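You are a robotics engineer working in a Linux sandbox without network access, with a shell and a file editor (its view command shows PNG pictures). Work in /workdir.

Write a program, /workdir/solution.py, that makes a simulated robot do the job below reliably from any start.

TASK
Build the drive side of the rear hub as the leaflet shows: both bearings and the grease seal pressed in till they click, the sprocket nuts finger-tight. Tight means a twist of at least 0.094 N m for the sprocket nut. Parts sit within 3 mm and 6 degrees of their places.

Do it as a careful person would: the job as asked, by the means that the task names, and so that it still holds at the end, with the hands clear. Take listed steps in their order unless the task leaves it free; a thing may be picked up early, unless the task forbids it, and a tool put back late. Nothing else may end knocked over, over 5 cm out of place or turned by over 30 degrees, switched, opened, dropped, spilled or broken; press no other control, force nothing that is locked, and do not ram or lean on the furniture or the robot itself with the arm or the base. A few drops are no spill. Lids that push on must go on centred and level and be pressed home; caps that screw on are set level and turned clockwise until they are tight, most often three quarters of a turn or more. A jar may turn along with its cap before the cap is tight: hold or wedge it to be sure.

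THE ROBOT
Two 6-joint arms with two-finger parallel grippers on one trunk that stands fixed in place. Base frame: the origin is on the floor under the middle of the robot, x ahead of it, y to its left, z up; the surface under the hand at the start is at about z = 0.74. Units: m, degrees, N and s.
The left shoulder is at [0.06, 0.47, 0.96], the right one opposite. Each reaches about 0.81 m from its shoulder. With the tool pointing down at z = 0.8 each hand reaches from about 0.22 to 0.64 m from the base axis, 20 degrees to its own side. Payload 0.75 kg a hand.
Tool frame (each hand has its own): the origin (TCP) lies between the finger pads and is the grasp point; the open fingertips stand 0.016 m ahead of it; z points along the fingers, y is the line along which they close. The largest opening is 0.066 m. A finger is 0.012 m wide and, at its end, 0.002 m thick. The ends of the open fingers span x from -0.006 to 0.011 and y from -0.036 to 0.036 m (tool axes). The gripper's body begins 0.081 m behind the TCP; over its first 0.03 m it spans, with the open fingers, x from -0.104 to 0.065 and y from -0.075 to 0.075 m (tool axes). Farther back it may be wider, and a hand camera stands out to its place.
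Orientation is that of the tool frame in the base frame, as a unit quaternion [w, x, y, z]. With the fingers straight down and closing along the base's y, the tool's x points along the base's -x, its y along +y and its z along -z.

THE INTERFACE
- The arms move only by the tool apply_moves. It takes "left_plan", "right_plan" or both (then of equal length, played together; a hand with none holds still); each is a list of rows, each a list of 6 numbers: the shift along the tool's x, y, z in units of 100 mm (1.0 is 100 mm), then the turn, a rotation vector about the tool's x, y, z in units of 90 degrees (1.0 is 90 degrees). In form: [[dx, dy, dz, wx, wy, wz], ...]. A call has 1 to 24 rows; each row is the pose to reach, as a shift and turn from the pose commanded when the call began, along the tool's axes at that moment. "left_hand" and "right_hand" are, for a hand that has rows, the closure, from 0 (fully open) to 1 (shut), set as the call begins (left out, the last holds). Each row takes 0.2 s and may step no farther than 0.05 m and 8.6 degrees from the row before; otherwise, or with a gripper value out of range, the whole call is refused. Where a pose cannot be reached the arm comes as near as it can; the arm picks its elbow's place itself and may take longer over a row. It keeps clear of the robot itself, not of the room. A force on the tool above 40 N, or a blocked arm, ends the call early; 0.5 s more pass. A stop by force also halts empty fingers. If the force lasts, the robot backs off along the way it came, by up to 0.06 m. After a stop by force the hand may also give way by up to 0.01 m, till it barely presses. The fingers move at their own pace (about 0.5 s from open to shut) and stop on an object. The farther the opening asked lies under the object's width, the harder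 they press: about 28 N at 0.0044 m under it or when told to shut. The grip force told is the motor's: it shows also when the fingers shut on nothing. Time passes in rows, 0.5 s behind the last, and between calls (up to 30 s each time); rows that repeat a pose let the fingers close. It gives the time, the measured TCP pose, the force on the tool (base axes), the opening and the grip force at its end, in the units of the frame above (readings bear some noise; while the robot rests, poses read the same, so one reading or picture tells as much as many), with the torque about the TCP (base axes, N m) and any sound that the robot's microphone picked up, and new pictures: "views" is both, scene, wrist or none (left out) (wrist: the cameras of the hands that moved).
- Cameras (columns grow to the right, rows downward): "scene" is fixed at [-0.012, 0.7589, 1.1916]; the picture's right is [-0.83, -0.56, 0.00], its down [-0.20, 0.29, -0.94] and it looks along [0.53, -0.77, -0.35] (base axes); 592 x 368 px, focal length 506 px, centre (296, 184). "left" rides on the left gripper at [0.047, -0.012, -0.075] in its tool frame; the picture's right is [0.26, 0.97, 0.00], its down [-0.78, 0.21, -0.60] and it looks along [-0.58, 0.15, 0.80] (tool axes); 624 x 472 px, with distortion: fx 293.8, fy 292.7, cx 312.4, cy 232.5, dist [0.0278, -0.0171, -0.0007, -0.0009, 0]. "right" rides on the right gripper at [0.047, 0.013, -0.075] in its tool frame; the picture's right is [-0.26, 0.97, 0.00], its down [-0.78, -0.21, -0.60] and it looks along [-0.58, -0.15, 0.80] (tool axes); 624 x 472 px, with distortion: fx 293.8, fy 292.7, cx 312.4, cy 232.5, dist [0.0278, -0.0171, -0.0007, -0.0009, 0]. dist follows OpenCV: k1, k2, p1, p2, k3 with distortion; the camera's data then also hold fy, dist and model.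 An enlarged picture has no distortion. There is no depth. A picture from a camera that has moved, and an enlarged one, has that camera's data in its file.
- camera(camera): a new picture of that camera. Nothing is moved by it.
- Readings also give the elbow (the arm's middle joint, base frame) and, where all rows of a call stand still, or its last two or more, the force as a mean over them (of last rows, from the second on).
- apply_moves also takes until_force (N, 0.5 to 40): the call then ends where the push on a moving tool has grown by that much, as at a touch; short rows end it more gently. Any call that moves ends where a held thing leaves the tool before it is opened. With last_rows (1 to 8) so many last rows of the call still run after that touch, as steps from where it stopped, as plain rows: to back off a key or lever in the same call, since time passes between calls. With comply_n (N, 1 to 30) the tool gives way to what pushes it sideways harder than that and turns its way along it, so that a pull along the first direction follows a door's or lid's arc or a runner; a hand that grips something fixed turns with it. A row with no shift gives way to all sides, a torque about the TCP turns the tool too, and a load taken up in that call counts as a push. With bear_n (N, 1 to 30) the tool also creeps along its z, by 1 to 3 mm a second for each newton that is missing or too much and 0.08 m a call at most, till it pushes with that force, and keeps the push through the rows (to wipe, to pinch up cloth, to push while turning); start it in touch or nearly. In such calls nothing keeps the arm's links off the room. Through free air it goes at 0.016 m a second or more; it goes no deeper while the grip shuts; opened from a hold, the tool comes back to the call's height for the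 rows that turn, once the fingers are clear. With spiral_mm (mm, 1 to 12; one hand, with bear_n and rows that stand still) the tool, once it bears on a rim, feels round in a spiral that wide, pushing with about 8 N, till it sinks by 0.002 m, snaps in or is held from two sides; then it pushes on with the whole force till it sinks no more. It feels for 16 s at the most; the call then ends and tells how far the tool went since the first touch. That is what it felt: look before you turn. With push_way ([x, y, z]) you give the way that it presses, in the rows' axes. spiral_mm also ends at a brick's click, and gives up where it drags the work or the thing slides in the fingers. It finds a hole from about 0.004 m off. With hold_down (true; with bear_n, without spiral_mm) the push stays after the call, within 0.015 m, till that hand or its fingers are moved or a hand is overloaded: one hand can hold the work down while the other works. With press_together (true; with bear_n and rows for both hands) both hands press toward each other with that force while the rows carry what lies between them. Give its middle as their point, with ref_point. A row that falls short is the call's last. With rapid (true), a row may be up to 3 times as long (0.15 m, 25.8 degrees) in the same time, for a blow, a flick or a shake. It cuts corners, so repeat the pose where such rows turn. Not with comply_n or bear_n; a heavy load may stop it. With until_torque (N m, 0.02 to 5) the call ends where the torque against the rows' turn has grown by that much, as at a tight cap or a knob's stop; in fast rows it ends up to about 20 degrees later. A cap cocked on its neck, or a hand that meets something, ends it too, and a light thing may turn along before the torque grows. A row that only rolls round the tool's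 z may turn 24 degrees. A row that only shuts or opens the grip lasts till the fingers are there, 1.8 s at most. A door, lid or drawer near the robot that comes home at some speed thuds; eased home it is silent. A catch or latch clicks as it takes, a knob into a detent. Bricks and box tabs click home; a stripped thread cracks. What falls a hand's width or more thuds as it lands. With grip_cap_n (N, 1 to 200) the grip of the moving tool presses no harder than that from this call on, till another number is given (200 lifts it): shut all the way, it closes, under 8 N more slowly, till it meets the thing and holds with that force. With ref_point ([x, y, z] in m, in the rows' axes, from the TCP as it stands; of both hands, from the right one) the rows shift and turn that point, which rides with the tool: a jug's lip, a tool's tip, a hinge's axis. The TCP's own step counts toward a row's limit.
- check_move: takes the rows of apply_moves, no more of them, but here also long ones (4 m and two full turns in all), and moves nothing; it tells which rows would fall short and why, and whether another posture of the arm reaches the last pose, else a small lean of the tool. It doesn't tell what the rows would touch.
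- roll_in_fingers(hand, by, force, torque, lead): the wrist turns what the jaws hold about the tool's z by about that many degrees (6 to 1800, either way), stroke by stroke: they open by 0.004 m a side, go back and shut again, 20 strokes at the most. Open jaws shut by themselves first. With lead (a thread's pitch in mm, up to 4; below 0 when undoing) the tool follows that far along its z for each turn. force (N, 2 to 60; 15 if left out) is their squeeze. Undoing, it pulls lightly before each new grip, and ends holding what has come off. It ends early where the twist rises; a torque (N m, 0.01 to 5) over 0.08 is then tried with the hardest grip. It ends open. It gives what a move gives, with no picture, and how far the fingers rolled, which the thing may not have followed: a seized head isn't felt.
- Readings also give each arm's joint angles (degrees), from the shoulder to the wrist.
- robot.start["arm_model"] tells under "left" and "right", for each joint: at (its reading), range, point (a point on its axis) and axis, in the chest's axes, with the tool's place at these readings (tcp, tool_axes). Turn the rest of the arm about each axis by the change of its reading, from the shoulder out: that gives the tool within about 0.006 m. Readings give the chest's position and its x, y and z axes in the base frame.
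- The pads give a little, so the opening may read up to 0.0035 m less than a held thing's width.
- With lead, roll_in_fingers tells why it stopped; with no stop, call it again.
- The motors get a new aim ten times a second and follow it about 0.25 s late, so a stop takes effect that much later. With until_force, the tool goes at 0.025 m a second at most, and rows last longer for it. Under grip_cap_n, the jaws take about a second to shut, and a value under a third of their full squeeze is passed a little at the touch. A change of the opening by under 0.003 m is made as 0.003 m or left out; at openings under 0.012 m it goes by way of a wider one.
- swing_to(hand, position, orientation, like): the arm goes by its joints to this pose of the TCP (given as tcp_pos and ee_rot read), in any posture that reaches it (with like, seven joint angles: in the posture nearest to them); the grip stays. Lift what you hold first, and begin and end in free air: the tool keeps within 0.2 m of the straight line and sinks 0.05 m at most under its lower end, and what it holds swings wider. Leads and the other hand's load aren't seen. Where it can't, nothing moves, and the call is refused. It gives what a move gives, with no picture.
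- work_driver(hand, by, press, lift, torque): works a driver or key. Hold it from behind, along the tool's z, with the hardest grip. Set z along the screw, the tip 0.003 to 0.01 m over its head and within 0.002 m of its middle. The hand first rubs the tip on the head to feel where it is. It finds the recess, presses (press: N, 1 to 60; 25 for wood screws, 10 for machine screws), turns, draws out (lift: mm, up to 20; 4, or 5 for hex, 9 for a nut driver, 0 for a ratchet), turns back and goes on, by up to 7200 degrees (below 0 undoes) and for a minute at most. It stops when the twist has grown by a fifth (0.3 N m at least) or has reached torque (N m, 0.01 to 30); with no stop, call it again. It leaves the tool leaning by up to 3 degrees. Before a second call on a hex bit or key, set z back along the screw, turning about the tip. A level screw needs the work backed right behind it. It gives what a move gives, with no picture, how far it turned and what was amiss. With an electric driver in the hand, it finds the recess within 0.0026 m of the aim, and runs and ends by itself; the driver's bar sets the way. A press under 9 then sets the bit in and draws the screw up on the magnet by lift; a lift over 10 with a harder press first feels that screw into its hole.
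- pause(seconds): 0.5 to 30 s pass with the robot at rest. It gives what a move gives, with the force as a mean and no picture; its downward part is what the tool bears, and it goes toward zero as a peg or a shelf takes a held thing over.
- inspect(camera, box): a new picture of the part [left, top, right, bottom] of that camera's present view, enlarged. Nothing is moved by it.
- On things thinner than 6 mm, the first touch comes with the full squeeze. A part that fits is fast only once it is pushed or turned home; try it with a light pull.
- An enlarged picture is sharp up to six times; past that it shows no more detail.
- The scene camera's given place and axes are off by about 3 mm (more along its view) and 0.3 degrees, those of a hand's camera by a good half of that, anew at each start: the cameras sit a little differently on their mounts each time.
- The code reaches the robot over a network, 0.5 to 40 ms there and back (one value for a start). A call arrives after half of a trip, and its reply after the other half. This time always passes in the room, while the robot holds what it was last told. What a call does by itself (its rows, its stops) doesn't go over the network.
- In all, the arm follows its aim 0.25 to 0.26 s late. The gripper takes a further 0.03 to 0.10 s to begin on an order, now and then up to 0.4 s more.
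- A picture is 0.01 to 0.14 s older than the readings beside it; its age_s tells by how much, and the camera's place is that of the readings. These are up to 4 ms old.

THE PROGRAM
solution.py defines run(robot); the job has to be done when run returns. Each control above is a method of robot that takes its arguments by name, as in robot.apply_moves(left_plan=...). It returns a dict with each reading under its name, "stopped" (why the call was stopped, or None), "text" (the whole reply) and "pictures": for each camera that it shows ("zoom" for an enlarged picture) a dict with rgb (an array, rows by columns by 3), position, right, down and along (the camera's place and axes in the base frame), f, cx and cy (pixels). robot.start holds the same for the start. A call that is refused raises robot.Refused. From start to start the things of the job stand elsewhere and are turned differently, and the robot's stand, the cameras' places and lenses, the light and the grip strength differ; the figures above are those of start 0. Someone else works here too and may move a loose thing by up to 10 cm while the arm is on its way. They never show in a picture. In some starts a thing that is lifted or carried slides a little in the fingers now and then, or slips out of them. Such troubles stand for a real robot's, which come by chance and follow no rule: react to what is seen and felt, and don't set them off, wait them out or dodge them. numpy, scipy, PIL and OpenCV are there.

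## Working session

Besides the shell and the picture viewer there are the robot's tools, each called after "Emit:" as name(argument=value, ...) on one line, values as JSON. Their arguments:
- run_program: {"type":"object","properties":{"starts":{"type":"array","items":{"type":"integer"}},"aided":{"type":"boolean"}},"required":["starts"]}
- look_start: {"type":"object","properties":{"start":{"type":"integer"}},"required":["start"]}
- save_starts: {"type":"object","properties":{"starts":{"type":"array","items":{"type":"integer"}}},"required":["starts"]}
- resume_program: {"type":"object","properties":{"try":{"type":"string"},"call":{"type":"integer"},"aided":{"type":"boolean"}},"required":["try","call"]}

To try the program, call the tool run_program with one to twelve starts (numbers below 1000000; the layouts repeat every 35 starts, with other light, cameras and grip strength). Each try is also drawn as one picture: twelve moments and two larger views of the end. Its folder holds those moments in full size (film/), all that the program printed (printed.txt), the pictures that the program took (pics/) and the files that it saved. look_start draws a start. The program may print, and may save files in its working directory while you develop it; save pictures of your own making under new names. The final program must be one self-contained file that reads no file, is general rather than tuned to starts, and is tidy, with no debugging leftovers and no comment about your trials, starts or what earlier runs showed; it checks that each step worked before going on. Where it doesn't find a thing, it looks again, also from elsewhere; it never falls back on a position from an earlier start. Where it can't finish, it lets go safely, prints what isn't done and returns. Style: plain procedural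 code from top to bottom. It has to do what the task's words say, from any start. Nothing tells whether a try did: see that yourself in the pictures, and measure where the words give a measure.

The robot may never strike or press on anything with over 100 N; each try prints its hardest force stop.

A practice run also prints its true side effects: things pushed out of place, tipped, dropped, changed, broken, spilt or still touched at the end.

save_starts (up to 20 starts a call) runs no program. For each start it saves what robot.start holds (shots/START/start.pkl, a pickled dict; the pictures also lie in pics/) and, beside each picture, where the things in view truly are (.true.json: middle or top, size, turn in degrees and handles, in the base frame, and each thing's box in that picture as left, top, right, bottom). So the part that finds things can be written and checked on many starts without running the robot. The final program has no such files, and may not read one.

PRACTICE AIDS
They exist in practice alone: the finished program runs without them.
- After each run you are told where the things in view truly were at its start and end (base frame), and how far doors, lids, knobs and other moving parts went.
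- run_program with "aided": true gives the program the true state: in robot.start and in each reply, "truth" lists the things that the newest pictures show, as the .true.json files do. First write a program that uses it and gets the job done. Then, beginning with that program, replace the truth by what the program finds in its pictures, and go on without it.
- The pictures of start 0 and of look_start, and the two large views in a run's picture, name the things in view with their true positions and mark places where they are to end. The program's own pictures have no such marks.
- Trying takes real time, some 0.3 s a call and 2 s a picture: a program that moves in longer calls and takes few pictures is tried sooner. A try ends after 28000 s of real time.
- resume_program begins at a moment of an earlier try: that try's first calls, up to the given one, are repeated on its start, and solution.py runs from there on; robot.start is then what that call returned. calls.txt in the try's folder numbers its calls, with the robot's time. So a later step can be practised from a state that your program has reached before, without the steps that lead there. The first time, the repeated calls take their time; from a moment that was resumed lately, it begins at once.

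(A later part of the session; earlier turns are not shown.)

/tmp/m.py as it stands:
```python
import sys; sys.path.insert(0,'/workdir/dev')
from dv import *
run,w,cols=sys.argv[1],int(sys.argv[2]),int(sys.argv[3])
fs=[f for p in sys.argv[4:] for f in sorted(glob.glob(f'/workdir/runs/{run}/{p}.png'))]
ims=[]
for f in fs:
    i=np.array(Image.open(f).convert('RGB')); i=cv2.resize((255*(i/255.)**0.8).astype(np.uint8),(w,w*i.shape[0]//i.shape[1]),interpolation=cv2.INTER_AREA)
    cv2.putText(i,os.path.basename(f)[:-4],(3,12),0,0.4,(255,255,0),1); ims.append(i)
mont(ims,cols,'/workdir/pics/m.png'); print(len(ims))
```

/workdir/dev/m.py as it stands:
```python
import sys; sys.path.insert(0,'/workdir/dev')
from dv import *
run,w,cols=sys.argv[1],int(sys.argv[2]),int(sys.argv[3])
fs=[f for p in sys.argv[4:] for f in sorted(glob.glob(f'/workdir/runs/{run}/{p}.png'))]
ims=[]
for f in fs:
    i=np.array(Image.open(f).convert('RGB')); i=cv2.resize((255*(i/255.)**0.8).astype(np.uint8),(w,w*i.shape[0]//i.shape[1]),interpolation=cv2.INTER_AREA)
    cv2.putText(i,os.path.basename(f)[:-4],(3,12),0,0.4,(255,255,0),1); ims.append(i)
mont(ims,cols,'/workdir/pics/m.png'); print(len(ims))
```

```bash
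cd /workdir; cat src/80_handling.py
```

```text
# ---------------------------------------------------------------- picking up and setting down

def hover_over(arm, tool, balls, heights):
    """Joint readings for the lowest clear pose above a pose of the tool."""
    joints = np.array([within_reach(arm, shifted(tool, way_up(tool) * height)) for height in heights])
    room = room_for(arm, joints, balls, obstacles(arm.held), 8 * MM)
    return joints[room.argmax()]


def see_resting(arm, thing):
    """Measure from close by where a part lies. Tells whether it is still there."""
    kind, middle = KINDS[thing.kind], middle_of(thing.kind, thing.pose)
    view = look(arm, middle, kind.reach + 9 * MM)
    tilt = 1 if abs(thing.pose[2, 2]) > 0.99 else 3
    firm = firmness(np.array([3, 3, 2]) * MM, np.array([tilt, tilt, 5]) * DEG, pivot=middle - thing.pose[:3, 3])
    found = None
    for nearer in np.outer([0, 6, -6, 12], unit(view.pose[:3, 3] - middle)) * MM:
        if found is None or found.share < 0.75:
            other = fit(view, kind.solids, shifted(thing.pose, nearer), firm, obstacles(thing), view.focal[0] * 0.04,
                        (10, 6, 4, 3))
            found = other if found is None or other.share > found.share + 0.1 else found
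    if found.share > 0.5:
        sunk = UP * (middle - middle_of(thing.kind, found.pose))[2]
        thing.pose, arm.true.shoulder = shifted(found.pose, sunk), arm.true.shoulder + sunk
    return found.share > 0.5


def holds(arm):
    return arm.gap > max(arm.width - 9 * MM, 1.5 * MM)


def see_held(arm):
    """Measure how the part lies in the hand, in which it may have swung. Tells whether it is still there. The O-ring
    rolls between the pads instead, and as easily back, so its roll is left out."""
    if not holds(arm):
        return False
    name, kind = arm.held.kind, KINDS[arm.held.kind]
    view = look(arm, middle_of(name, tool_of(arm) @ arm.grasp), kind.reach + (11 if name == "O-ring" else 5) * MM)
    pinch, best, squash = TIP - UP * 4 * MM, None, np.eye(4)
    axis, doubts, enough = ([0.6, 0, 0], [6, 5, 2], 0.88) if name == "O-ring" else ([0, 1, 0], [1.5, 5, 1.5], 0.72)
    if name == "seal":
        squash[:3, :3] -= (arm.width - arm.gap) / (2 * kind.radius) * np.outer(arm.grasp[1, :3], arm.grasp[1, :3])

    def swung(grasp, angle):
        return pose_of(pinch, turn(angle * np.array(axis))) @ pose_of(-pinch) @ grasp

    for swing in np.array([0, 10, -10, 22, -22, 36, -36]) * DEG:
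        pose = view.tool @ swung(arm.grasp, swing)
        firm = firmness(np.array([2, 0.5, 2]) * MM, np.array(doubts) * DEG, view.tool[:3, :3],
                        carry(view.tool, pinch) - pose[:3, 3])
        found = fit(view, kind.solids, pose @ squash, firm, search=view.focal[0] * 0.035, reaches=(12, 7, 4, 3))
        best = found if best is None or found.share > best.share + 0.03 else best
        if best.share > enough:
            break
    if best.share > 0.55:
        grasp = inverse(view.tool) @ best.pose @ np.linalg.inv(squash)
        arm.grasp = swung(grasp, step_between(grasp, arm.grasp)[3] / axis[0]) if axis[0] else grasp
    return best.share > 0.55


def way_in(arm, thing, tool, opening):
    """The line along which open jaws come down to a part: the steepest, unless a slanting one has more room."""
    ways = unit(way_up(tool) + np.outer([0, 0.5, -0.5, 1.2, -1.2], np.cross(way_up(tool), tool[:3, 1])))
    paths = np.array([[shifted(tool, way * distance * MM) for distance in (8, 12, 18, 24)] for way in ways])
    joints = joints_for(arm.true, paths)
    return ways[np.argmax([room_for(arm, path, hand_cloud(opening), obstacles(thing), 5 * MM).min()
                           - (joint_margin(path).min() < 0) for path in joints])]


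def approach(arm, thing, grasp):
    """Bring the open hand over a pose in a part's frame and measure where the part is. Tells whether it is there."""
    take_turn(arm)
    goal = hover_over(arm, thing.pose @ grasp, hand_cloud(WIDEST), np.array([35, 50, 70, 90, 120]) * MM)
    return travel(arm, goal, **open_to(arm, WIDEST)) and see_resting(arm, thing)


def pick_up(arm, thing, grasp, width, aside=0.0, rough=False):
    """Take a part and lift it. The hand may come down so far aside that one finger sweeps the part to its middle. In a
    rough grip the part may turn, and then be narrower."""
    offset, opening = pose_of((0, aside, 0)), width + SLACK + 2 * abs(aside)
    if not approach(arm, thing, grasp @ offset):
        return False
    tool, bumps = thing.pose @ grasp @ offset, cell.bumps
    way = way_in(arm, thing, tool, opening)
    grip(arm, opening)
    slide(arm, shifted(tool, way * 24 * MM))
    for distance, pace, along in ((12, 6, 4), (0, 5, 0.8)):
        if cell.bumps == bumps:
            slide(arm, shifted(tool, (way * distance + UP) * MM), pace=pace * MM)
        if cell.bumps == bumps:
            settle(arm, shifted(tool, way * distance * MM), aside=1.2 * MM, along=along * MM)
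    if cell.bumps == bumps and thing.kind == "O-ring":
        slide(arm, tool @ pose_of(UP * 4.5 * MM), pace=2 * MM, free=False)
    if cell.bumps == bumps and thing.kind == "sprocket" and carry(grasp, TOES)[:, 2].min() > 0:
        slide(arm, shifted(tool, -UP * 2.5 * MM), pace=1.5 * MM, free=False)
    if cell.bumps == bumps:
        grip(arm, 0, {"O-ring": 9, "seal": 7}.get(thing.kind, 200))
    arm.width = min(width, arm.gap + 2 * MM) if rough else width
    if not holds(arm) or arm.gap > width + 3 * MM:
        grip(arm, opening)
        slide(arm, shifted(tool, way * 40 * MM), pace=8 * MM)
        return False
    arm.grasp = inverse(tool_of(arm)) @ thing.pose
    arm.grasp[1, 3], thing.taken_at, cell.mishaps, cell.clicks = inverse(grasp)[1, 3], tool, [], 0
    shift = way_near(arm, thing) if thing.kind == "carrier" else way_out(thing)
    if shift.any():
        print('   shift', np.round(shift / MM), round(strain_on(arm, arm.joints, thing) / STALL, 3))  #D
        slide(arm, shifted(tool_of(arm), shift + UP * 0.5 * MM), pace=3 * MM, free=False)
        print('   shifted', round(strain_on(arm, arm.joints, thing) / STALL, 3), np.round(arm.wrench[:3]), np.round((tool_of(arm) - tool)[:3, 3] / MM))  #D
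    arm.held = thing
    slide(arm, shifted(tool_of(arm), UP * 30 * MM), pace=8 * MM)
    return see_held(arm)


def turn_base(base, angle):
    """Note that a body has turned about the spindle. The carrier, the sprocket and its nuts turn as one."""
    for thing in cell.things:
        if thing is base or thing.placed and {thing.kind, base.kind} <= {"carrier", "sprocket", "nut"}:
            thing.pose = pose_of(rotation=spin(2, angle)) @ thing.pose


def register(arm, base, point):
    """Shift the arm's frame so that a point of a body on the spindle is where it is known to be, and note how
    that body is turned."""
    kind = KINDS[base.kind]
    view = look(arm, carry(base.pose, UP * 0.6 * kind.height), 80 * MM)
    if arm.held:
        arm.held.pose = view.tool @ arm.grasp
    firm = firmness(3 * MM, np.array([0.3, 0.3, 1.5]) * DEG, pivot=point - base.pose[:3, 3])
    found = fit(view, kind.solids, base.pose, firm, obstacles(base), search=view.focal[0] * 0.035, reaches=(7, 4, 3))
    if found.share > 0.5:
        spot = carry(inverse(base.pose), point)
        turn_base(base, turn_vector(found.pose[:3, :3] @ base.pose[:3, :3].T)[2])
        arm.true.shoulder = arm.true.shoulder + carry(base.pose, spot) - carry(found.pose, spot)
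    return found.share > 0.5


def bearing_load(arm, point, force):
    """The joint torques that press a point of the hand straight down."""
    return -force * jacobian(arm.true, arm.joints, carry(tool_of(arm), point))[2]


def set_down(arm, base, place, seat, release):
    """Lower the held part toward its place on a base, work it in past the seat's entry with a twist, and let go
    `release` above that place. Tells whether it has left the hand there."""
    thing = arm.held
    foot = carry(inverse(place), np.r_[middle_of(thing.kind, place)[:2], carry(place, KINDS[thing.kind].skin)[:, 2].min()])

    def spot():
        return carry(base.pose @ place, foot)

    def tool_for(rise, twist=0.0):
        at = spot() + UP * rise + lead
        return pose_of(at, spin(2, twist)) @ pose_of(-spot()) @ base.pose @ place @ inverse(arm.grasp)

    def off_now():
        return carry(tool_of(arm) @ arm.grasp, foot) - spot()

    def hover(rise, aside, along):
        settle(arm, tool_for(rise), carry(arm.grasp, foot), aside, along, 1.4 * aside / KINDS[thing.kind].radius)

    def work_down(rise, rows, force):
        rises = np.linspace(off_now()[2], rise, rows + 1)[1:]
        twists = seat.twist * np.sin(np.arange(1, rows + 1) * 60 * DEG)
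        follow(arm, [within_reach(arm, tool_for(*row)) for row in zip(rises, twists)], free=False,
               load=bearing_load(arm, carry(arm.grasp, foot), force))

    def fits_in_hand():
        """Whether the part, as it now lies in the hand, can still be brought to its seat."""
        joints = joints_for(arm.true, tool_for(entry if seat.loose else entry - 0.6 * depth))[None]
        return joint_margin(joints)[0] > -1 * DEG and room_for(arm, joints, hand_cloud(arm.gap), obstacles(thing))[0] > -3 * MM

    over, entry, lead = seat.over - spot()[2], seat.entry - spot()[2], np.zeros(3)
    depth = min(entry - release, 6 * MM)
    if not travel(arm, within_reach(arm, tool_for(over + 16 * MM))) or not holds(arm):
        return False
    hover(max(off_now()[2], over + 8 * MM), 1.5 * MM, 4 * MM)
    if not holds(arm):
        return False
    for attempt in range(8):
        register(arm, base, spot() + UP * entry)
        if not see_held(arm) or not fits_in_hand():
            break
        if off_now()[2] > entry + 20 * MM:
            hover(over + 6 * MM, 1 * MM, 3 * MM)
            slide(arm, tool_for(entry + 8 * MM), pace=5 * MM)
            register(arm, base, spot() + UP * entry)
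        hover(entry + 2.3 * MM, 0.5 * MM, 1.3 * MM)
        slide(arm, tool_for(entry - 1.2 * MM), pace=1.5 * MM, free=False)
        landed = off_now()
        lead = 0.7 * lead - 0.4 * landed * [1, 1, 0] if attempt % 2 else lead
        for force in (1.0, 2.5):
            if seat.enters and off_now()[2] > entry - 0.7 * depth:
                work_down(max(min(off_now()[2], entry) - 1 * MM, entry - depth), 12, force)
        see_held(arm)
        print('   in', np.round((landed - UP * entry) / MM, 1), np.round((off_now() - UP * entry) / MM, 1), round(depth / MM, 1))  #D
        entered = seat.enters and off_now()[2] < entry - 0.6 * depth
        if holds(arm) and (entered or np.hypot(*off_now()[:2]) < seat.loose * (1 + 0.18 * attempt)):
            lead = np.zeros(3)
            for force in (0.0, 2.0):
                if seat.enters and off_now()[2] > release + 3 * MM:
                    work_down(release + 1 * MM, 6 * math.ceil((off_now()[2] - release) / (14 * MM)), force)
            print('   rise', round(off_now()[2] / MM, 1), round(release / MM, 1))  #D
            let_go(arm, base.pose @ place)
            return True
        slide(arm, tool_for(entry + 6 * MM), pace=4 * MM, free=False)
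    cell.mishaps.append(spot())
    slide(arm, shifted(tool_of(arm), UP * max(0.0, over + 15 * MM - off_now()[2])), pace=6 * MM, free=False)
    if not holds(arm):
        let_go(arm, base.pose @ place)
    return arm.held is None


def on_ground(arm, tool):
    """A pose of the tool, lowered until the held part or the hand touches what is under it."""
    balls = moving_balls(arm)
    points = carry(tool, balls[:, :3])
    return shifted(tool, -UP * (points[:, 2] - balls[:, 3] - ground_under(points)).min())


def put_on_tray(arm, tool):
    """Set the held part down on the tray from about this pose of the tool, or if the arm can't get there, where it is."""
    if not travel(arm, within_reach(arm, shifted(on_ground(arm, tool), UP * 25 * MM))):
        tool = tool_of(arm)
    if holds(arm):
        see_held(arm)
        tool = on_ground(arm, tool)
        slide(arm, shifted(tool, UP * 8 * MM), pace=6 * MM)
        settle(arm, shifted(tool, UP * 6 * MM), aside=2 * MM, along=2 * MM)
        slide(arm, shifted(tool, -UP * 2 * MM), pace=2 * MM, free=False)
        follow(arm, [arm.joints], free=False)
    let_go(arm, tool_of(arm) @ arm.grasp, way_up(tool))


def put_away(arm):
    """Set the held part down on a free spot nearby, tilted as it is now or as it was taken."""
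    thing = arm.held
    if not holds(arm):
        cell.mishaps.append(carry(tool_of(arm), TIP))
        return let_go(arm, thing.taken_at @ arm.grasp)
    spots, yaws = free_spots(thing, 14), spin(2, np.arange(0, 360, 20) * DEG)
    for held in (tool_of(arm), thing.taken_at):
        held = shifted(held, -middle_of(thing.kind, held @ arm.grasp))
        tools = np.array([shifted(on_ground(arm, pose_of(spot, yaw) @ held), UP * 6 * MM) for spot in spots for yaw in yaws])
        cost, joints = posture_cost(arm, tools, arm.width), joints_for(arm.true, tools)
        far = 8 * np.linalg.norm((tools - tool_of(arm))[:, :3, 3], axis=1) + 0.5 * effort(arm, joints)
        goal = first_clear(arm, joints[cost < 9], (cost + far)[cost < 9], 4 * MM)
        if goal is not None:
            return put_on_tray(arm, tool_of(arm, goal))
    return put_on_tray(arm, thing.taken_at)


def plan_fetch(thing, share):
    """A rough grip, as pick_up takes it, on a part that none of its proper grips reaches, with the fingertips below
    a share of its height; or None."""
    points, grips = carry(thing.pose, KINDS[thing.kind].skin), []
    frame = inverse(thing.pose) @ pose_of(np.r_[middle_of(thing.kind, thing.pose)[:2], points[:, 2].min()])
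    toes = [toe for toe in (2, 4, 6, 11, 15) if toe == 2 or toe * MM < share * np.ptp(points[:, 2])]
    for across in range(0, 360, 6):
        rough = pinches(np.ptp(points @ heading(across * DEG)) / MM, toes, (3,), across=across,
                        tilts=range(0, 55, 4), frame=frame)
        grips += [(grasp, width, aside, cost + 50 * abs(aside)) for grasp, width, cost in rough
                  for aside in np.array([0, -10, 10, -20, 20]) * MM if width + SLACK + 2 * abs(aside) <= WIDEST]
    if not grips:
        return None
    grasps, widths, asides, tolls = map(np.array, zip(*grips))
    tools = thing.pose @ grasps
    tools[:, :3, 3] += tools[:, :3, 1] * asides[:, None]
    choice = easiest_of(thing, tools, widths + SLACK + 2 * np.abs(asides), tolls, 6000, 4 * MM)
    return choice and (choice[0], thing) + grips[choice[1]][:3]


def let_go(arm, pose, way=UP):
    arm.held.pose, arm.held = pose, None
    grip(arm, arm.width + SLACK)
    slide(arm, shifted(tool_of(arm), way * 45 * MM), pace=7 * MM)
    grip(arm, WIDEST)


def pointing_at(point, angles):
    """Tool poses, for rows of azimuth, tilt and roll, whose lowest corner is at a point; and those corners."""
    tools = np.tile(np.eye(4), (len(angles), 1, 1))
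    tools[:, :3, :3] = spin(2, angles[:, 0]) @ spin(1, math.pi - angles[:, 1]) @ spin(2, angles[:, 2])
    toes = TOES[(tools[:, 2, :3] @ TOES.T).argmin(1)]
    tools[:, :3, 3] = point - np.einsum("nij,nj->ni", tools[:, :3, :3], toes)
    return tools, toes


def plan_press(thing, spots, level, gap):
    """The best arm, tool pose and leading corner for pushing one of some spots down to a level, with the fingertips
    `gap` apart about it, and how far that is."""
    angles = np.array(list(itertools.product(range(0, 360, 10), range(9, 58, 3), (0, 180)))) * DEG
    for spot in spots:
        tools, toes = pointing_at(np.r_[spot[:2], level], angles)
        choice = easiest_of(thing, tools, gap, 4 * np.sin(angles[:, 1]) ** 2, 150)
        if choice:
            return choice[0], tools[choice[1]], toes[choice[1]], spot[2] - level
    return None


def press(base, plan, gap, forces):
    """Press as planned, harder and harder until something clicks, and lead the fingertips outward, as the load draws
    them toward the shoulder. Returns the arm that did it."""
    arm, tool, toe, proud = plan
    point, clicks = carry(tool, toe), cell.clicks
    drift = 0.1 * MM * heading(bearing_of(point - arm.true.shoulder))
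    take_turn(arm)
    travel(arm, within_reach(arm, shifted(tool, UP * (proud + 40 * MM))), **open_to(arm, WIDEST))
    register(arm, base, point)
    grip(arm, gap)
    near = shifted(tool, UP * (proud + 6 * MM))
    slide(arm, shifted(near, UP * 10 * MM), pace=8 * MM)
    settle(arm, near, toe, aside=0.8 * MM, along=3 * MM)
    slide(arm, shifted(near, -UP * 7 * MM), pace=3 * MM, free=False)
    for force in forces:
        for _ in range(6):
            height = carry(tool_of(arm), toe)[2]
            joints = within_reach(arm, shifted(tool, force * drift + UP * max(height - point[2] - 0.5 * MM, -1 * MM)))
            went = follow(arm, [joints], free=False, load=bearing_load(arm, toe, force))
            if not went or not point[2] + 1 * MM < carry(tool_of(arm), toe)[2] < height - 1 * MM:
                break
        if cell.clicks > clicks or not went:
            break
    print('   pressed', force, np.round(miss_of(arm, tool, toe) / np.r_[[MM] * 3, [DEG] * 3], 1))  #D
    follow(arm, [arm.joints], free=False)
    slide(arm, shifted(tool, UP * (proud + 45 * MM)), pace=8 * MM)
    grip(arm, WIDEST)
    return arm


def roomiest_touch(thing, arm, point):
    """The cost, tool pose and leading corner of shut fingertips at a point, sought ever finer where there is room and
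    the camera sees the point from above."""
    angles = np.array(list(itertools.product(range(0, 360, 12), range(18, 64, 9), range(0, 360, 30)))) * DEG
    for step in np.array([6, 3, 1.5, 0]) * DEG:
        tools, toes = pointing_at(point, angles)
        costs = posture_cost(arm, tools, 0.0) + np.where(can_spare(arm, tools, 3 * MM), 0, np.inf)
        fair = np.flatnonzero(np.isfinite(costs))
        if not len(fair):
            return np.inf, None, None
        rooms = room_for(arm, joints_for(arm.true, tools[fair]), hand_cloud(0.0), obstacles(thing), 10 * MM, floor=False)
        eyes = (tools[fair] @ arm.mount)[:, :3, 3] + UP * 30 * MM
        costs[fair] += 10 - rooms / MM + 20 * covered(obstacles(thing), eyes, point + UP * 2 * MM)
        angles = (angles[np.argsort(costs)[:12], None] + step * (np.array(list(np.ndindex(3, 3, 3))) - 1)).reshape(-1, 3)
    best = costs[fair].argmin()
    return costs[fair[best]] if rooms[best] > 0 else np.inf, tools[fair[best]], toes[fair[best]]


def plan_drag(thing):
    """The arm, the pose and the leading corner of shut fingertips on top of a part, and the way that leads most into
    the open and into reach; or None."""
    points, ways = carry(thing.pose, KINDS[thing.kind].skin), spin(2, np.arange(0, 360, 20) * DEG)[:, :, 0]
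    top = points[points[:, 2] > points[:, 2].max() - 2 * MM].mean(0) - UP * 1 * MM
    cost, tool, toe, arm = min(((*roomiest_touch(thing, arm, top), arm) for arm in cell.arms), key=lambda touch: touch[0])
    costs = []
    for way in ways if np.isfinite(cost) else ():
        shifts = np.outer([8, 16, 24], way) * MM
        tools, clouds = np.array([shifted(tool, shift) for shift in shifts]), points + shifts[:, None]
        rooms = room_for(arm, joints_for(arm.true, tools), hand_cloud(0.0), obstacles(thing), 30 * MM, floor=False)
        free = np.minimum(clearance(clouds, np.zeros(len(points)), obstacles(thing), 3 * MM),
                          (clouds[..., 2] - floor_under(clouds)).min(1))
        costs.append(0.5 * posture_cost(arm, tools[-1:], 0.0)[0] + 2.5 * way @ unit(top - arm.true.shoulder)
                     - 0.3 * rooms.mean() / MM + 10 * (free < -1.5 * MM).sum())
    return (arm, tool, toe, ways[np.argmin(costs)]) if np.isfinite(costs).any() else None


def drag(thing, arm, tool, toe, way):
    """Draw a part along under a fingertip."""
    grasp = inverse(thing.pose) @ tool
    if approach(arm, thing, grasp):
        tool = thing.pose @ grasp
        grip(arm, 0)
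        slide(arm, shifted(tool, UP * 12 * MM), pace=8 * MM)
        settle(arm, shifted(tool, UP * 6 * MM), toe, aside=1 * MM, along=2 * MM)
        shifts = [UP * rise * MM for rise in (4, 2, 0, 0)] + [way * length * MM for length in range(3, 40, 3)]
        follow(arm, [within_reach(arm, shifted(tool, shift)) for shift in shifts], free=False,
               load=bearing_load(arm, toe, 2.5))
        slide(arm, shifted(tool_of(arm), UP * 45 * MM), pace=6 * MM)
        grip(arm, WIDEST)


def see_placed(arm, thing, base, place, seat):
    """Find a part at or over its place. Tells whether it was seen; if it may have slipped, also by its colour."""
    kind, goal = KINDS[thing.kind], base.pose @ place
    register(arm, base, middle_of(thing.kind, goal))
    goal, screens = base.pose @ place, obstacles(thing)
    middle = middle_of(thing.kind, goal)

    def firm_for(pose):
        return firmness(2 * MM, np.array([5, 5, 3]) * DEG, pivot=middle_of(thing.kind, pose) - pose[:3, 3])

    view = look(arm, middle, kind.reach + 12 * MM)
    found = fit(view, kind.solids, goal, firm_for(goal), screens, view.focal[0] * 0.015, (7, 4, 3))
    if found.share < 0.75:
        highest = seat.entry + kind.height / 2 - middle[2]
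        view = look(arm, middle + UP * highest / 2, kind.reach + highest / 2 + 8 * MM)
        leans = [np.zeros(3)] + [heading(k * 45 * DEG) * tilt * DEG for k in range(8) for tilt in (11, 24)]
        yaws = spin(2, np.arange(0, 60 if thing.kind == "nut" else 1, 15) * DEG)
        poses = [pose_of(middle + UP * rise, turn(lean) @ yaw) @ pose_of(-middle) @ goal
                 for rise in np.arange(0, highest + 3 * MM, 4 * MM) for lean in leans for yaw in yaws]
        found = max(found, best_fit(view, kind.solids, poses, firm_for, screens, view.focal[0] * 0.03),
                    key=lambda each: each.share)
    seen = found.share > 0.55 and (not cell.mishaps or has_its_paint(view, thing.kind, found.pose, screens))
    if seen:
        thing.pose = found.pose
    print('   seen' if seen else '   unseen', thing.kind, round(found.share, 2), found.count, np.round(step_between(goal, found.pose) / np.r_[[MM] * 3, [DEG] * 3], 1))  #D
    return seen


def push_home(arm, thing, base, place, seat):
    """Look at a part that was let go, and push down what stands up until it lies in its place. A press fit must
    also have clicked since the part was taken."""
    kind = KINDS[thing.kind]
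    for attempt in range(8):
        if not see_placed(arm, thing, base, place, seat) and not (
                look_down_on(arm, (base.pose @ place)[:3, 3], 0.17) and see_placed(arm, thing, base, place, seat)):
            find_again(thing)
            return False
        goal, middle = base.pose @ place, middle_of(thing.kind, thing.pose)
        spots, level = carry(thing.pose, kind.spots), goal[2, 3] + kind.spots[0, 2]
        aside, top = np.hypot(*(middle - middle_of(thing.kind, goal))[:2]), spots[:, 2].max()
        if top < level + max(seat.proud, 0.4 * attempt * MM) and aside < 2.5 * MM and (cell.clicks or not seat.press):
            return True
        if attempt == 7 or aside > 9 * MM:
            return False
        if seat.press and aside < 2.5 * MM and angle_between(thing.pose[:3, 2], UP) < (4 if attempt % 2 else 7) * DEG:
            plan = plan_press(thing, [np.r_[goal[:2, 3], top]], level, seat.press)
            gap, forces = seat.press, range(8, 29, 4)
        else:
            highest = spots[np.argsort(-spots[:, 2])[:len(spots) // 2]]
            plans = (plan_press(thing, highest, max(level, top - depth * MM), 0.0) for depth in (30, 8, 4, 2))
            plan = next((plan for plan in plans if plan), None)
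            gap, forces = 0.0, (4, 7 + 2 * attempt)
        if plan is None:
            return top < level + seat.proud + 1.5 * MM and aside < 2.5 * MM and not seat.press
        arm = press(base, plan, gap, forces)
```

```bash
cd /workdir/dev; cat t_nut.py; echo ------; cat t_nut2.py; echo ------; cat off.py; echo -----; cat dv.py | head -40; grep -n "nut" ../src/45_parts.py; cat ../src/30_hand_shape.py
```

```text
from off import *
prepare_grips()
run,ck=sys.argv[1:3]
load_cell(run,ck); 
for thing in cell.things:
    m=middle_of(thing.kind,thing.pose)
    if thing.kind=='nut' and not thing.placed and m[0]>0.1 and abs(m[1])<0.1:
        print(run,ck,r1(m),'axis',np.round(thing.pose[:3,2],2),[r1(a.true.shoulder) for a in cell.arms])
        t=time.time(); st=site_of(thing,thing.pose); print('  finite',np.isfinite(st.cost).sum((1,2)),np.round(st.cost.min((1,2)),1))
        mv,c=cheapest_way(thing,st,tray_sites(thing,falls_of(thing)[-1]),[]); print('  move',round(c,1),[(HANDS[x[0]],x[1]) for x in mv],round(time.time()-t))
        t=time.time(); f=plan_fetch(thing,0.35); print('  fetch',f and (f[0].hand,f[3:],np.round(joints_for(f[0].true,thing.pose@f[2])/DEG)),round(time.time()-t))
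        top=carry(thing.pose,KINDS['nut'].skin); top=top[top[:,2]>top[:,2].max()-2*MM].mean(0)-UP*MM
        for arm in cell.arms:
            c,tool,toe=roomiest_touch(thing,arm,top)
            if tool is not None:
                j=joints_for(arm.true,tool); print('  touch',arm.hand,round(c,1),np.round(j/DEG),'room',r1(room_for(arm,j[None],hand_cloud(0.0),obstacles(thing),20*MM,floor=False)),'tilt',round(angle_between(tool[:3,2],-UP)/DEG),'strain',round(strain_on(arm,j,None)/STALL,2))
------
from off import *
prepare_grips()
run,ck=sys.argv[1:3]
load_cell(run,ck); 
thing=[t for t in cell.things if t.kind=='nut' and not t.placed and t.pose[0,3]>0.1 and abs(t.pose[1,3])<0.1][0]
m=middle_of('nut',thing.pose); sg=np.sign(m[1]); ease=easiest_of
for y in (12,22,32,42,55,70):
    row=[]
    for yaw in (0,60,120):
        thing.pose=rested(KINDS['nut'],spin(2,yaw*DEG)@lying('nut',90),np.array([m[0],sg*y*MM,0]))
        mv,c=cheapest_way(thing,site_of(thing,thing.pose),tray_sites(thing,90)[:12],[])
        out=f'{c:.0f}'
        for spare in (10,4):
            globals()['easiest_of']=None
            plan_fetch.__globals__['easiest_of']=lambda th,to,ga,tl,mo,sp,spare=spare: ease(th,to,ga,tl,1500,spare*MM)
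            f=plan_fetch(thing,0.35)
            if f: out+=f' F{spare}({f[3]/MM:.0f},{f[4]/MM:.0f})'; break
        row.append(out)
    print(run,ck,y,row,flush=True)
------
from seq import *
from dv import *
import json,glob,os,re
def load_cell(run,name):
    vars(cell).update(pickle.load(open(f'/workdir/runs/{run}/{name}.cell','rb'))); cell.failures=[]
def off_view(path,hand=None):
    p=json.load(open(path+'.json')); p['rgb']=np.asarray(Image.open(path+'.png').convert('RGB')); v=view_of(p)
    hand=hand or path.split('_')[-1]; arm=cell.arms[HANDS.index(hand)]
    v.arm,v.gap,v.joints=arm,.066,joints_for(arm.told,v.pose@inverse(arm.told_mount)); place_view(v); mask_fingers(v,v.tool,.066); return v
def wide(run):
    return sorted([f[:-4] for f in glob.glob(f'/workdir/runs/{run}/pics/*.png') if re.search(r'_(left|right)\.png',f)],key=lambda f:int(os.path.basename(f).split('_')[0]))
def ground_centre(v): return on_level(v,v.centre+[0,-85],0.0)[0]
-----
"""dev helpers: load the src modules into one namespace, draw overlays"""
import sys, glob, pickle, os, time, json
sys.path.insert(0,'/workdir'); sys.path.insert(0,'/workdir/dev')
from PIL import Image
from tools_view import mont
for _f in sorted(glob.glob('/workdir/src/*.py')):
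    exec(compile(open(_f).read(),_f,'exec'),globals())
np.set_printoptions(precision=4, suppress=True, linewidth=200, legacy='1.25')
def loadv(path):
    d=pickle.load(open(path+'.pkl','rb')); p=dict(d['pic']); p['rgb']=np.array(Image.open(path+'.png').convert('RGB'))
    v=view_of(p); v.state=d['state']; v.truth=d.get('truth'); return v
def overlay(view,items,scale=1,crop=None,gamma=0.8,dot=2):
    im=(255*(view.rgb/255.)**gamma).astype(np.uint8)
    o=np.zeros(2)
    if crop is not None:
        x0,y0,x1,y1=[int(c) for c in crop]; im=cv2.getRectSubPix(im,(x1-x0,y1-y0),((x0+x1-1)/2,(y0+y1-1)/2)); o=np.array([x0,y0])
    im=cv2.resize(im,None,fx=scale,fy=scale,interpolation=cv2.INTER_CUBIC)
    cols=[(255,0,0),(0,255,0),(0,255,255),(255,0,255),(255,255,0)]
    for k,it in enumerate(items):
        pts,tan=outline(view,it[0],it[1],it[2] if len(it)>2 else (),most=3000)
        for u in pixels_of(view,carry(it[1],pts)):
            x,y=(u-o+0.5)*scale-0.5
            if 0<=x<im.shape[1]-1 and 0<=y<im.shape[0]-1: im[int(round(y)):int(round(y))+dot,int(round(x)):int(round(x))+dot]=cols[k%5]
    return im
def tcp_of(state,hand):
    q=state[hand+'_ee_rot']; return pose_of(state[hand+'_tcp_pos'],Rotation.from_quat([q[1],q[2],q[3],q[0]]).as_matrix())
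def loadw(path,mask=True):
    d=pickle.load(open(path+'.pkl','rb')); rgb=np.array(Image.open(path+'.png').convert('RGB'))
    v=view_of(dict(rgb=rgb,right=[1,0,0],down=[0,1,0],along=[0,0,1],position=[0,0,0],f=1,cx=0,cy=0))
    for k,x in d.items(): setattr(v,k,x)
    if mask: mask_fingers(v,v.tool,v.gap)
    return v
def truth_of(start):
    T={}
    for c in ('scene','left','right'):
        for t in json.load(open(f'/workdir/shots/{start}/pics/000_{c}.true.json'))['things']: T[(t['name'],)+tuple(t['centre'])]=t
    return list(T.values())
63:    "nut": kind_of([lathe([(4.3, 0), (8.15, 0), (8.15, 1.2), (4.3, 1.2)]),
67:# A nut's thin flange doesn't keep it from lying level on one of its flats.
68:KINDS["nut"].skin = KINDS["nut"].skin[np.hypot(*KINDS["nut"].skin.T[:2]) < 7.6 * MM]


# Cross-sections of a finger in the tool's frame: z, least x, most x, inner y, outer y (from the finger's tip).
FINGER = np.array([(16, -3.5, 8.5, 0, 2), (0, -8, 12, 1, 8.5), (-20, -14.5, 16, 3, 16.5), (-36, -20, 20, 4.5, 23),
                   (-43, -23, 26, 5.2, 25), (-52, -25, 28, 6, 26), (-72, -22, 22, 4, 25)]) * MM


def finger_sections(gap):
    """The corners of those cross-sections, by finger, section and corner."""
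    return np.array([[[(x, side * (gap / 2 + y), z) for x in (x0, x1) for y in (y0, y1)]
                      for z, x0, x1, y0, y1 in FINGER] for side in (-1, 1)])


def mask_fingers(view, tool, gap):
    margin = 2 * round(view.focal[0] * 0.008) + 1
    for finger in pixels_of(view, carry(tool, finger_sections(gap))):
        for near, far in zip(finger, finger[1:]):
            hull = cv2.convexHull(np.round(np.clip(np.vstack([near, far]), -9000, 9000)).astype(np.int32))
            cv2.fillConvexPoly(view.blind, hull, 1)
            cv2.polylines(view.blind, [hull], True, 1, margin)


def hand_balls():
    """Balls (x, y, z, radius) that fill one finger, measured from its tip's inner face, and the hand's body."""
    finger = []
    for z in np.array([16, 13.5, 11, 8, 4, 0, -5, -10, -16, -22, -29, -36, -43, -52, -62, -72]) * MM:
        x0, x1, y0, y1 = (np.interp(-z, -FINGER[:, 0], column) for column in FINGER.T[1:])
        finger += [(x, y, z, max(0.0, -0.04 * z)) for x in np.linspace(x0, x1, 5) for y in (y0, y1)]
    body = [(x, y, z, 13) for x in (-16, 16) for y in np.linspace(-67, 67, 9) for z in (-86, -102)]
    body += [(56, y, -85, 18) for y in (-13, 0, 13)]
    body += [(x, y, z, 14) for x, z in ((-58, -118), (-75, -113), (-92, -108), (-102, -121)) for y in (-14, 0, 14)]
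    body += [(0, 0, z, 45) for z in (-135, -170, -205)]
    return np.array(finger), np.array(body) * MM


FINGER_BALLS, BODY_BALLS = hand_balls()


def hand_cloud(gap):
    """The balls of the whole hand, for one opening or an array of them."""
    finger = FINGER_BALLS + np.multiply.outer(gap, [[0, 0.5, 0, 0]])
    return np.concatenate([finger, finger * [1, -1, 1, 1], BODY_BALLS + 0 * finger[..., :1, :]], -2)
```

```bash
cd /workdir; cat src/60_motion.py
```

```text
# ---------------------------------------------------------------- moving a soft arm

WIDEST = 66 * MM
STIFFNESS = np.array([0.75, 4.6, 3.96, 0.18, 0.65, 0.18]) / DEG
LEAST_STEP = np.array([0.1, 0.25, 0.3, 0.35, 0.27, 0.2]) * DEG
STALL = 2.16 * DEG
cell = SimpleNamespace()


def command(name, **arguments):
    reply = getattr(cell.robot, name)(**arguments)
    take_readings(reply)
    return reply


def take_readings(reply):
    for arm in cell.arms:
        arm.joints, arm.read_mount = read_joints(arm, reply), None
        arm.gap = reply[arm.hand + "_finger_gap"]
        arm.wrench = np.r_[reply[arm.hand + "_wrist_force"], reply[arm.hand + "_wrist_torque"]]
        if reply["stopped"] and arm.hand in reply["stopped"]:
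            arm.aim, arm.astray = read_pose(reply, arm.hand), True
        elif arm.hand + " hand out of reach" in reply["text"]:
            arm.aim, arm.astray = tool_at(arm.told, arm.joints - dead_band(arm, arm.joints)[0]), True
    cell.bumps += "force" in (reply["stopped"] or "")
    cell.clicks += any(line.startswith("heard") and ("snap" in line or "click" in line)
                       for line in reply["text"].splitlines())


def tool_of(arm, joints=None):
    """Where the tool truly is at these readings of the joints."""
    return tool_at(arm.true, arm.joints if joints is None else joints)


def dead_band(arm, joints):
    """Middle and half width of the band in which each joint rests off its aim, from its sag and its friction."""
    elbow, wrist, tool, _ = links_of(arm.told, joints)
    load = -0.9 * sum(jacobian(arm.told, joints, point)[2] * (np.arange(6) < count) for point, count in (
        ((arm.told.shoulder + elbow) / 2, 2), ((elbow + wrist) / 2, 3), (wrist + 0.08 * tool[:3, 2], 6)))
    middle = np.array([0, 1.55, 0.9, 9.8, 1.3, 0]) * load * DEG
    if arm.held:
        weight = KINDS[arm.held.kind].mass * 9.81
        middle -= weight * jacobian(arm.told, joints, (tool @ arm.grasp)[:3, 3])[2] / STIFFNESS
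    return middle + arm.bias, np.array([0.16, 0.2 + 0.5 * abs(middle[1]) / DEG, 0.36, 0.17, 0.19, 0.15]) * DEG


def strain_on(arm, joints, thing):
    """The shoulder's sag under the arm and a held thing. It rises ever slower as that nears STALL, and then no more."""
    elbow, wrist, tool, axes = links_of(arm.told, joints)
    elbow, wrist, tcp = (np.cross(point - arm.told.shoulder, axes[..., 1, :])[..., 2]
                         for point in (elbow, wrist, tool[..., :3, 3]))
    return 1.4 * DEG * (elbow + 1.1 * wrist + 0.4 * tcp) + (KINDS[thing.kind].mass if thing else 0) * 9.81 * tcp / STIFFNESS[1]


def paced(arm, path):
    """The path with steps put in where the shoulder has to rise slowly. Where it can't rise, a small rise is left out,
    and with a larger one there is no path."""
    steps = [arm.joints]
    for joints in path:
        last, spare = steps[-1], STALL - strain_on(arm, steps[-1], arm.held)
        rise = max(0.0, last[1] - joints[1])
        if spare < 0 and rise > 2 * DEG:
            return []
        joints = joints + np.eye(6)[1] * rise * (spare < 0)
        steps += list(np.linspace(last, joints, 2 + int((last[1] - joints[1]).clip(0) / max(4 * spare, 0.3 * DEG)))[1:])
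    return steps[1:]


def heavy(thing):
    return bool(thing) and KINDS[thing.kind].mass > 0.2


def rubs_hard(arm, joints):
    """Whether, under a heavy part, the friction of shoulder and elbow against each other would read as a force that
    comes near to stopping the arm."""
    torques = dead_band(arm, joints)[1] * STIFFNESS
    force = (torques[1] + 1.6 * torques[2]) / (arm.told.lengths[0] * math.sin(joints[2]))
    return heavy(arm.held) and force > 31


def staggered(arm, path):
    """The path with shoulder and elbow moving in turn, the rising one first, where they would rub too hard."""
    steps = [arm.joints]
    for joints in path:
        move = joints - steps[-1]
        if move[1] * move[2] < 0 and rubs_hard(arm, joints):
            count = math.ceil(np.abs(move[1:3]).min() / (1.2 * DEG))
            for stair in np.linspace(steps[-1], joints, count + 1)[1:]:
                steps += [stair - np.r_[0, move[1:3].clip(0), 0, 0, 0] / count, stair]
        else:
            steps.append(joints)
    return steps[1:]


def spaced(arm, corners, pace):
    """Joint angles along a path, about `pace` apart at the tool; the first corner is left out."""
    path = []
    for start, end in zip(corners, corners[1:]):
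        tools = tool_at(arm.told, start + np.linspace(0, 1, 9)[:, None] * (end - start))
        steps = np.array([step_between(a, b) for a, b in zip(tools, tools[1:])]) * 8
        count = math.ceil(max(np.linalg.norm(steps[:, :3], axis=1).max() / pace, 1e-3,
                              np.linalg.norm(steps[:, 3:], axis=1).max() / (7.8 * DEG)))
        path += [start + (end - start) * (k + 1) / count for k in range(count)]
    return path


def play(arm, aims, **options):
    """Send joint aims as rows, rounded as the robot rounds them, which keeps its aim known. Tells whether they all
    ran. A warning that the held part is gone doesn't end the move, as a soft part also sets it off."""
    aims, warnings = list(aims), 0
    while aims:
        aims = spaced(arm, [joints_for(arm.told, arm.aim)] + aims, 46 * MM)
        part, aims, rows = np.array(aims[:24]), aims[24:], []
        for step in inverse(arm.aim) @ tool_at(arm.told, part):
            twist = np.round(turn_vector(step[:3, :3]) / (90 * DEG), 3)
            rotation = turn(twist * 90 * DEG)
            shift = np.round((step[:3, 3] + arm.told.lengths[2] * (rotation[:, 2] - step[:3, 2])) * 10, 3)
            rows.append(shift.tolist() + twist.tolist())
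        arm.aim = arm.aim @ pose_of(shift / 10, rotation)
        reply = command("apply_moves", views="none", **{arm.hand + "_plan": rows}, **options)
        if "out of reach" in reply["text"]:
            return False
        if reply["stopped"]:
            warnings += 1
            if "left the tool" not in reply["stopped"] or warnings > 3:
                return False
            cell.mishaps.append(carry(tool_of(arm), TIP))
            aims = list(part[effort(arm, part + dead_band(arm, arm.joints)[0]).argmin():]) + aims
    return True


def follow(arm, path, free=True, load=0.0, **options):
    """Take the joints along a path of readings, leading each through its dead band and by the give that a load
    (joint torques) causes. In free air, learn where the bands lie."""
    path, aims, previous = staggered(arm, paced(arm, path)) if free else paced(arm, path), [], arm.joints
    lead = joints_for(arm.told, arm.aim) - arm.joints + dead_band(arm, arm.joints)[0]
    for joints in path:
        middle, half = dead_band(arm, joints)
        way = (joints - previous) / (0.03 * DEG)
        lead = np.clip(lead, -half, half)
        lead = lead + np.minimum(np.abs(way), 1) * (np.sign(way) * half - lead)
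        if free and lead[1] * lead[2] < 0 and rubs_hard(arm, joints):
            lead[1 + np.abs(way[1:3]).argmin()] = 0.0
        aims.append(joints - middle + lead + load / STIFFNESS)
        before, previous = previous, joints
    done = bool(aims) and play(arm, aims, **options)
    if done and free:
        middle, half = dead_band(arm, arm.joints)
        lag, moved = arm.joints - joints_for(arm.told, arm.aim) - middle, arm.joints - before
        slid = (np.abs(moved) > 0.4 * LEAST_STEP) & ((len(path) == 1) | (moved * way > 0) & (np.abs(way) > 1))
        arm.bias = arm.bias + 0.45 * (lag - np.where(slid, -np.sign(moved) * half, np.clip(lag, -half, half)))
    return done


def miss_of(arm, goal, point):
    tool = tool_of(arm)
    return np.r_[carry(goal, point) - carry(tool, point), turn_vector(goal[:3, :3] @ tool[:3, :3].T)]


def correction(arm, goal, point):
    """Joint steps that mend a small miss. A joint sticks and then jumps, so as few as will do are used."""
    weights = 1 / np.r_[0.4 * MM, 0.4 * MM, 0.8 * MM, [0.6 * DEG] * 3]
    slopes = jacobian(arm.true, arm.joints, carry(tool_of(arm), point)) * weights[:, None]
    miss, choices = miss_of(arm, goal, point) * weights, []
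    stalled = strain_on(arm, arm.joints, arm.held) > STALL
    for used in itertools.product((0, 1), repeat=6):
        chosen = slopes * used
        step = np.linalg.solve(chosen.T @ chosen + np.eye(6) / (2 * DEG) ** 2, chosen.T @ miss)
        step = np.sign(step) * np.maximum(np.abs(step), 0.8 * LEAST_STEP) * used
        if not (stalled and step[1] < 0):
            choices.append((((miss - slopes @ step) ** 2).sum() + ((0.35 * chosen * LEAST_STEP) ** 2).sum(), step))
    return min(choices, key=lambda choice: choice[0])[1]


def settle(arm, goal, point=(0, 0, 0.012), aside=0.7 * MM, along=1.2 * MM, about=1.5 * DEG, tries=8):
    """Close in on a pose until a point of the tool is within `aside` across and `along` in height, and the tool is
    turned about the vertical by less than `about`."""
    for attempt in range(tries + 1):
        miss, slack = miss_of(arm, goal, point), 1 + 0.06 * attempt
        if (np.hypot(*miss[:2]) < aside * slack and abs(miss[2]) < along * slack and abs(miss[5]) < about * slack
                and np.linalg.norm(miss[3:]) < 1.5 * DEG):
            return True
        step = correction(arm, goal, point)
        step /= max(1.0, np.abs(step).max() / (6 * DEG))
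        joints = np.clip(arm.joints + step, LOW_JOINTS - 3 * DEG, HIGH_JOINTS + np.array([3, 0, 3, 3, 3, 3]) * DEG)
        if attempt == tries or not follow(arm, [joints]):
            return False


def within_reach(arm, tool):
    """Joint readings for a pose, drawn in toward the shoulder if the arm is too short."""
    upper, lower, hand = arm.true.lengths
    reach = tool[:3, 3] - hand * tool[:3, 2] - arm.true.shoulder
    longest = upper ** 2 + lower ** 2 + 2 * upper * lower * math.cos(LOW_JOINTS[2] + arm.true.offsets[2])
    excess = max(0.0, math.hypot(*reach[:2]) - math.sqrt(longest - reach[2] ** 2))
    return np.clip(joints_for(arm.true, shifted(tool, -excess * heading(bearing_of(reach)))), LOW_JOINTS, HIGH_JOINTS)


def slide(arm, goal, pace=20 * MM, free=True, **options):
    """Move the tool in a straight line."""
    start = tool_of(arm)
    step = step_between(start, goal)
    count = math.ceil(max(np.linalg.norm(step[:3]) / pace, np.linalg.norm(step[3:]) / (7 * DEG), 1e-3))
    path = [within_reach(arm, nudged(start, step * (k + 1) / count)) for k in range(count)]
    return follow(arm, path, free, **options)


def open_to(arm, gap):
    return {arm.hand + "_hand": float(np.clip(1 - gap / WIDEST, 0, 1))}


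def grip(arm, gap, force=200):
    """Set the opening. With a capped force the jaws are slow, and get more time."""
    options = {arm.hand + "_plan": [[0] * 6], **open_to(arm, gap)}
    for _ in range(1 if force == 200 else 3):
        command("apply_moves", views="none", grip_cap_n=force, **options)


def off_trunk(arm, joints):
    """How far the hand's body is from the front of the robot's own trunk, taken as a plane that leans back."""
    reach = np.array([1, 0, 0.25]) @ tool_at(arm.told, joints)[:, :3]
    return (reach[:, :3] @ BODY_BALLS[:, :3].T + reach[:, 3:] - BODY_BALLS[:, 3]).min(1) - 0.386


def room_for(arm, joints, balls, bodies, enough=12 * MM, floor=True):
    """The clearance of the forearm and of balls that ride on the tool, for an array of joint readings."""
    if len(joints) > 60:
        return np.concatenate([room_for(arm, part, balls, bodies, enough, floor) for part in np.array_split(joints, 2)])
    elbow, wrist, tools, _ = links_of(arm.true, joints)
    forearm = wrist[:, None] + np.array([0.15, 0.3, 0.45, 0.6])[:, None] * (elbow - wrist)[:, None]
    clouds = np.concatenate([balls[..., :3] @ np.swapaxes(tools[:, :3, :3], 1, 2) + tools[:, None, :3, 3], forearm], 1)
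    radii = np.r_[balls.reshape((-1,) + balls.shape[-2:])[0, :, 3], [38 * MM] * 4]
    room = np.minimum(clearance(clouds, radii, bodies, enough), off_trunk(arm, joints))
    return np.minimum(room, (clouds[..., 2] - radii - floor_under(clouds, 1 * MM)).min(1)) if floor else room


def moving_balls(arm):
    balls = hand_cloud(arm.gap)
    if arm.held:
        points = carry(arm.grasp, KINDS[arm.held.kind].skin)
        balls = np.vstack([balls, np.c_[points, np.zeros(len(points))]])
    return balls


def raised(arm, path, rises):
    """The joint readings of a path with the tool so much higher."""
    return np.array([within_reach(arm, shifted(tool, UP * rise)) if abs(rise) > 0.1 * MM else joints
                     for joints, tool, rise in zip(path, tool_of(arm, path), rises)])


def low_levels(arm, path, levels, balls, bodies):
    """New levels for the lowest point of hand and part along a path, which keep low over the things there."""
    lowest, left = np.full(len(path), 0.2), np.arange(1, len(path) - 1)
    lowest[[0, -1]] = levels[[0, -1]]
    for level in np.arange(26, 200, 12) * MM:
        if len(left):
            clear = room_for(arm, raised(arm, path[left], level - levels[left]), balls, bodies, 24 * MM) > 23 * MM
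            lowest[left[clear]], left = level, left[~clear]
    places = tool_of(arm, path)[:, :2, 3]
    apart = np.linalg.norm(places[:, None] - places, axis=2)
    return (lowest - 1.5 * apart).max(1)


def route(arm, goal):
    """The corners of a path to these joint readings that leads over everything in between. A part is carried low, as
    it may be dropped, unless the arm has to lift it early."""
    balls, bodies = moving_balls(arm), obstacles(arm.held)
    needed = min(20 * MM, room_for(arm, np.array([arm.joints, goal]), balls, bodies, 20 * MM).min()) - 1 * MM
    straight = np.array([arm.joints] + spaced(arm, [arm.joints, goal], (25 if arm.held else 40) * MM))
    upward = tool_of(arm, straight)[:, 2]
    levels = (upward[:, :3] @ balls[:, :3].T + upward[:, 3:] - balls[:, 3]).min(1)
    choices = [np.maximum(levels, TABLE + level * MM) for level in (0, 50, 80, 120, 150, 180, 210, 240)]
    if arm.held and strain_on(arm, straight, arm.held).max() < 0.85 * STALL:
        choices.insert(0, low_levels(arm, straight, levels, balls, bodies))
    for choice in choices:
        corners = [arm.joints, *raised(arm, straight, choice - levels), goal]
        corners = [joints for k, joints in enumerate(corners) if k == 0 or np.abs(joints - corners[k - 1]).max() > 1e-9]
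        path = np.array(spaced(arm, corners, 15 * MM) + [goal])
        away = np.minimum(*(np.linalg.norm((tool_of(arm, path) - tool_of(arm, end))[:, :3, 3], axis=1)
                            for end in (arm.joints, goal)))
        if np.all(room_for(arm, path, balls, bodies, 20 * MM) > np.minimum(needed + 0.2 * away, 19 * MM)):
            break
    return corners


def travel(arm, goal, **options):
    """Take the arm to these joint readings; after a stop it rises and goes on slowly, and does so more often under a
    heavy part, which makes its own friction stop it. Tells whether it got there. An arm that is stopped on one way
    after another is caught, which ends the job."""
    arm.parked, bumps = False, cell.bumps
    arm.bias = arm.bias * (arm.astray or np.abs(goal - arm.joints).max() < 20 * DEG)
    for pace in [42 * MM] + [15 * MM] * (7 if heavy(arm.held) else 1):
        if follow(arm, spaced(arm, route(arm, goal), pace) + [goal], **options):
            cell.blocked = 0
            return True
        slide(arm, shifted(tool_of(arm), UP * 25 * MM), pace=8 * MM)
    cell.blocked += cell.bumps > bumps
    if cell.blocked > 3:
        cell.blocked = 0
        raise RuntimeError("the arm is caught")
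    return False


def park(arm):
    """Fold the arm away on its own side; a swing there also makes its aim known again."""
    joints = np.array([-8 * np.sign(arm.told.shoulder[1]), -8, 95, 0, 85, np.clip(arm.joints[5] / DEG, -150, 150)]) * DEG
    travel(arm, joints)
    arm.parked = True
    if arm.astray:
        tool = tool_at(arm.told, joints)
        position, (x, y, z, w) = np.round(tool[:3, 3], 3), np.round(Rotation.from_matrix(tool[:3, :3]).as_quat(), 3)
        command("swing_to", hand=arm.hand, position=position.tolist(), orientation=[float(v) for v in (w, x, y, z)])
        arm.aim = pose_of(position, Rotation.from_quat([x, y, z, w]).as_matrix())
        arm.bias, arm.astray = np.zeros(6), False


def take_turn(arm):
    for other in cell.arms:
        if other is not arm and not other.parked:
            park(other)
```

```bash
cd /workdir; ls runs/079_start79 | head -50; python3 dev/m.py 079_start79 420 3 f001 f004 f006 f025 f031 f032
```

```text
calls.txt
f001.png
f002.png
f003.png
f004.png
f005.png
f006.png
f007.png
f008.png
f009.png
f010.png
f011.png
f012.png
f013.png
f014.png
f015.png
f016.png
f017.png
f018.png
f019.png
f020.png
f021.png
f022.png
f023.png
f024.png
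f025.png
f026.png
f027.png
f028.png
f029.png
f030.png
f031.png
f032.png
f033.png
f034.png
f035.png
f036.png
film
film.png
fits.txt
log.txt
pics
printed.txt
solution.py
v001.pkl
v001.png
v002.pkl
v002.png
v003.pkl
v003.png
6
```

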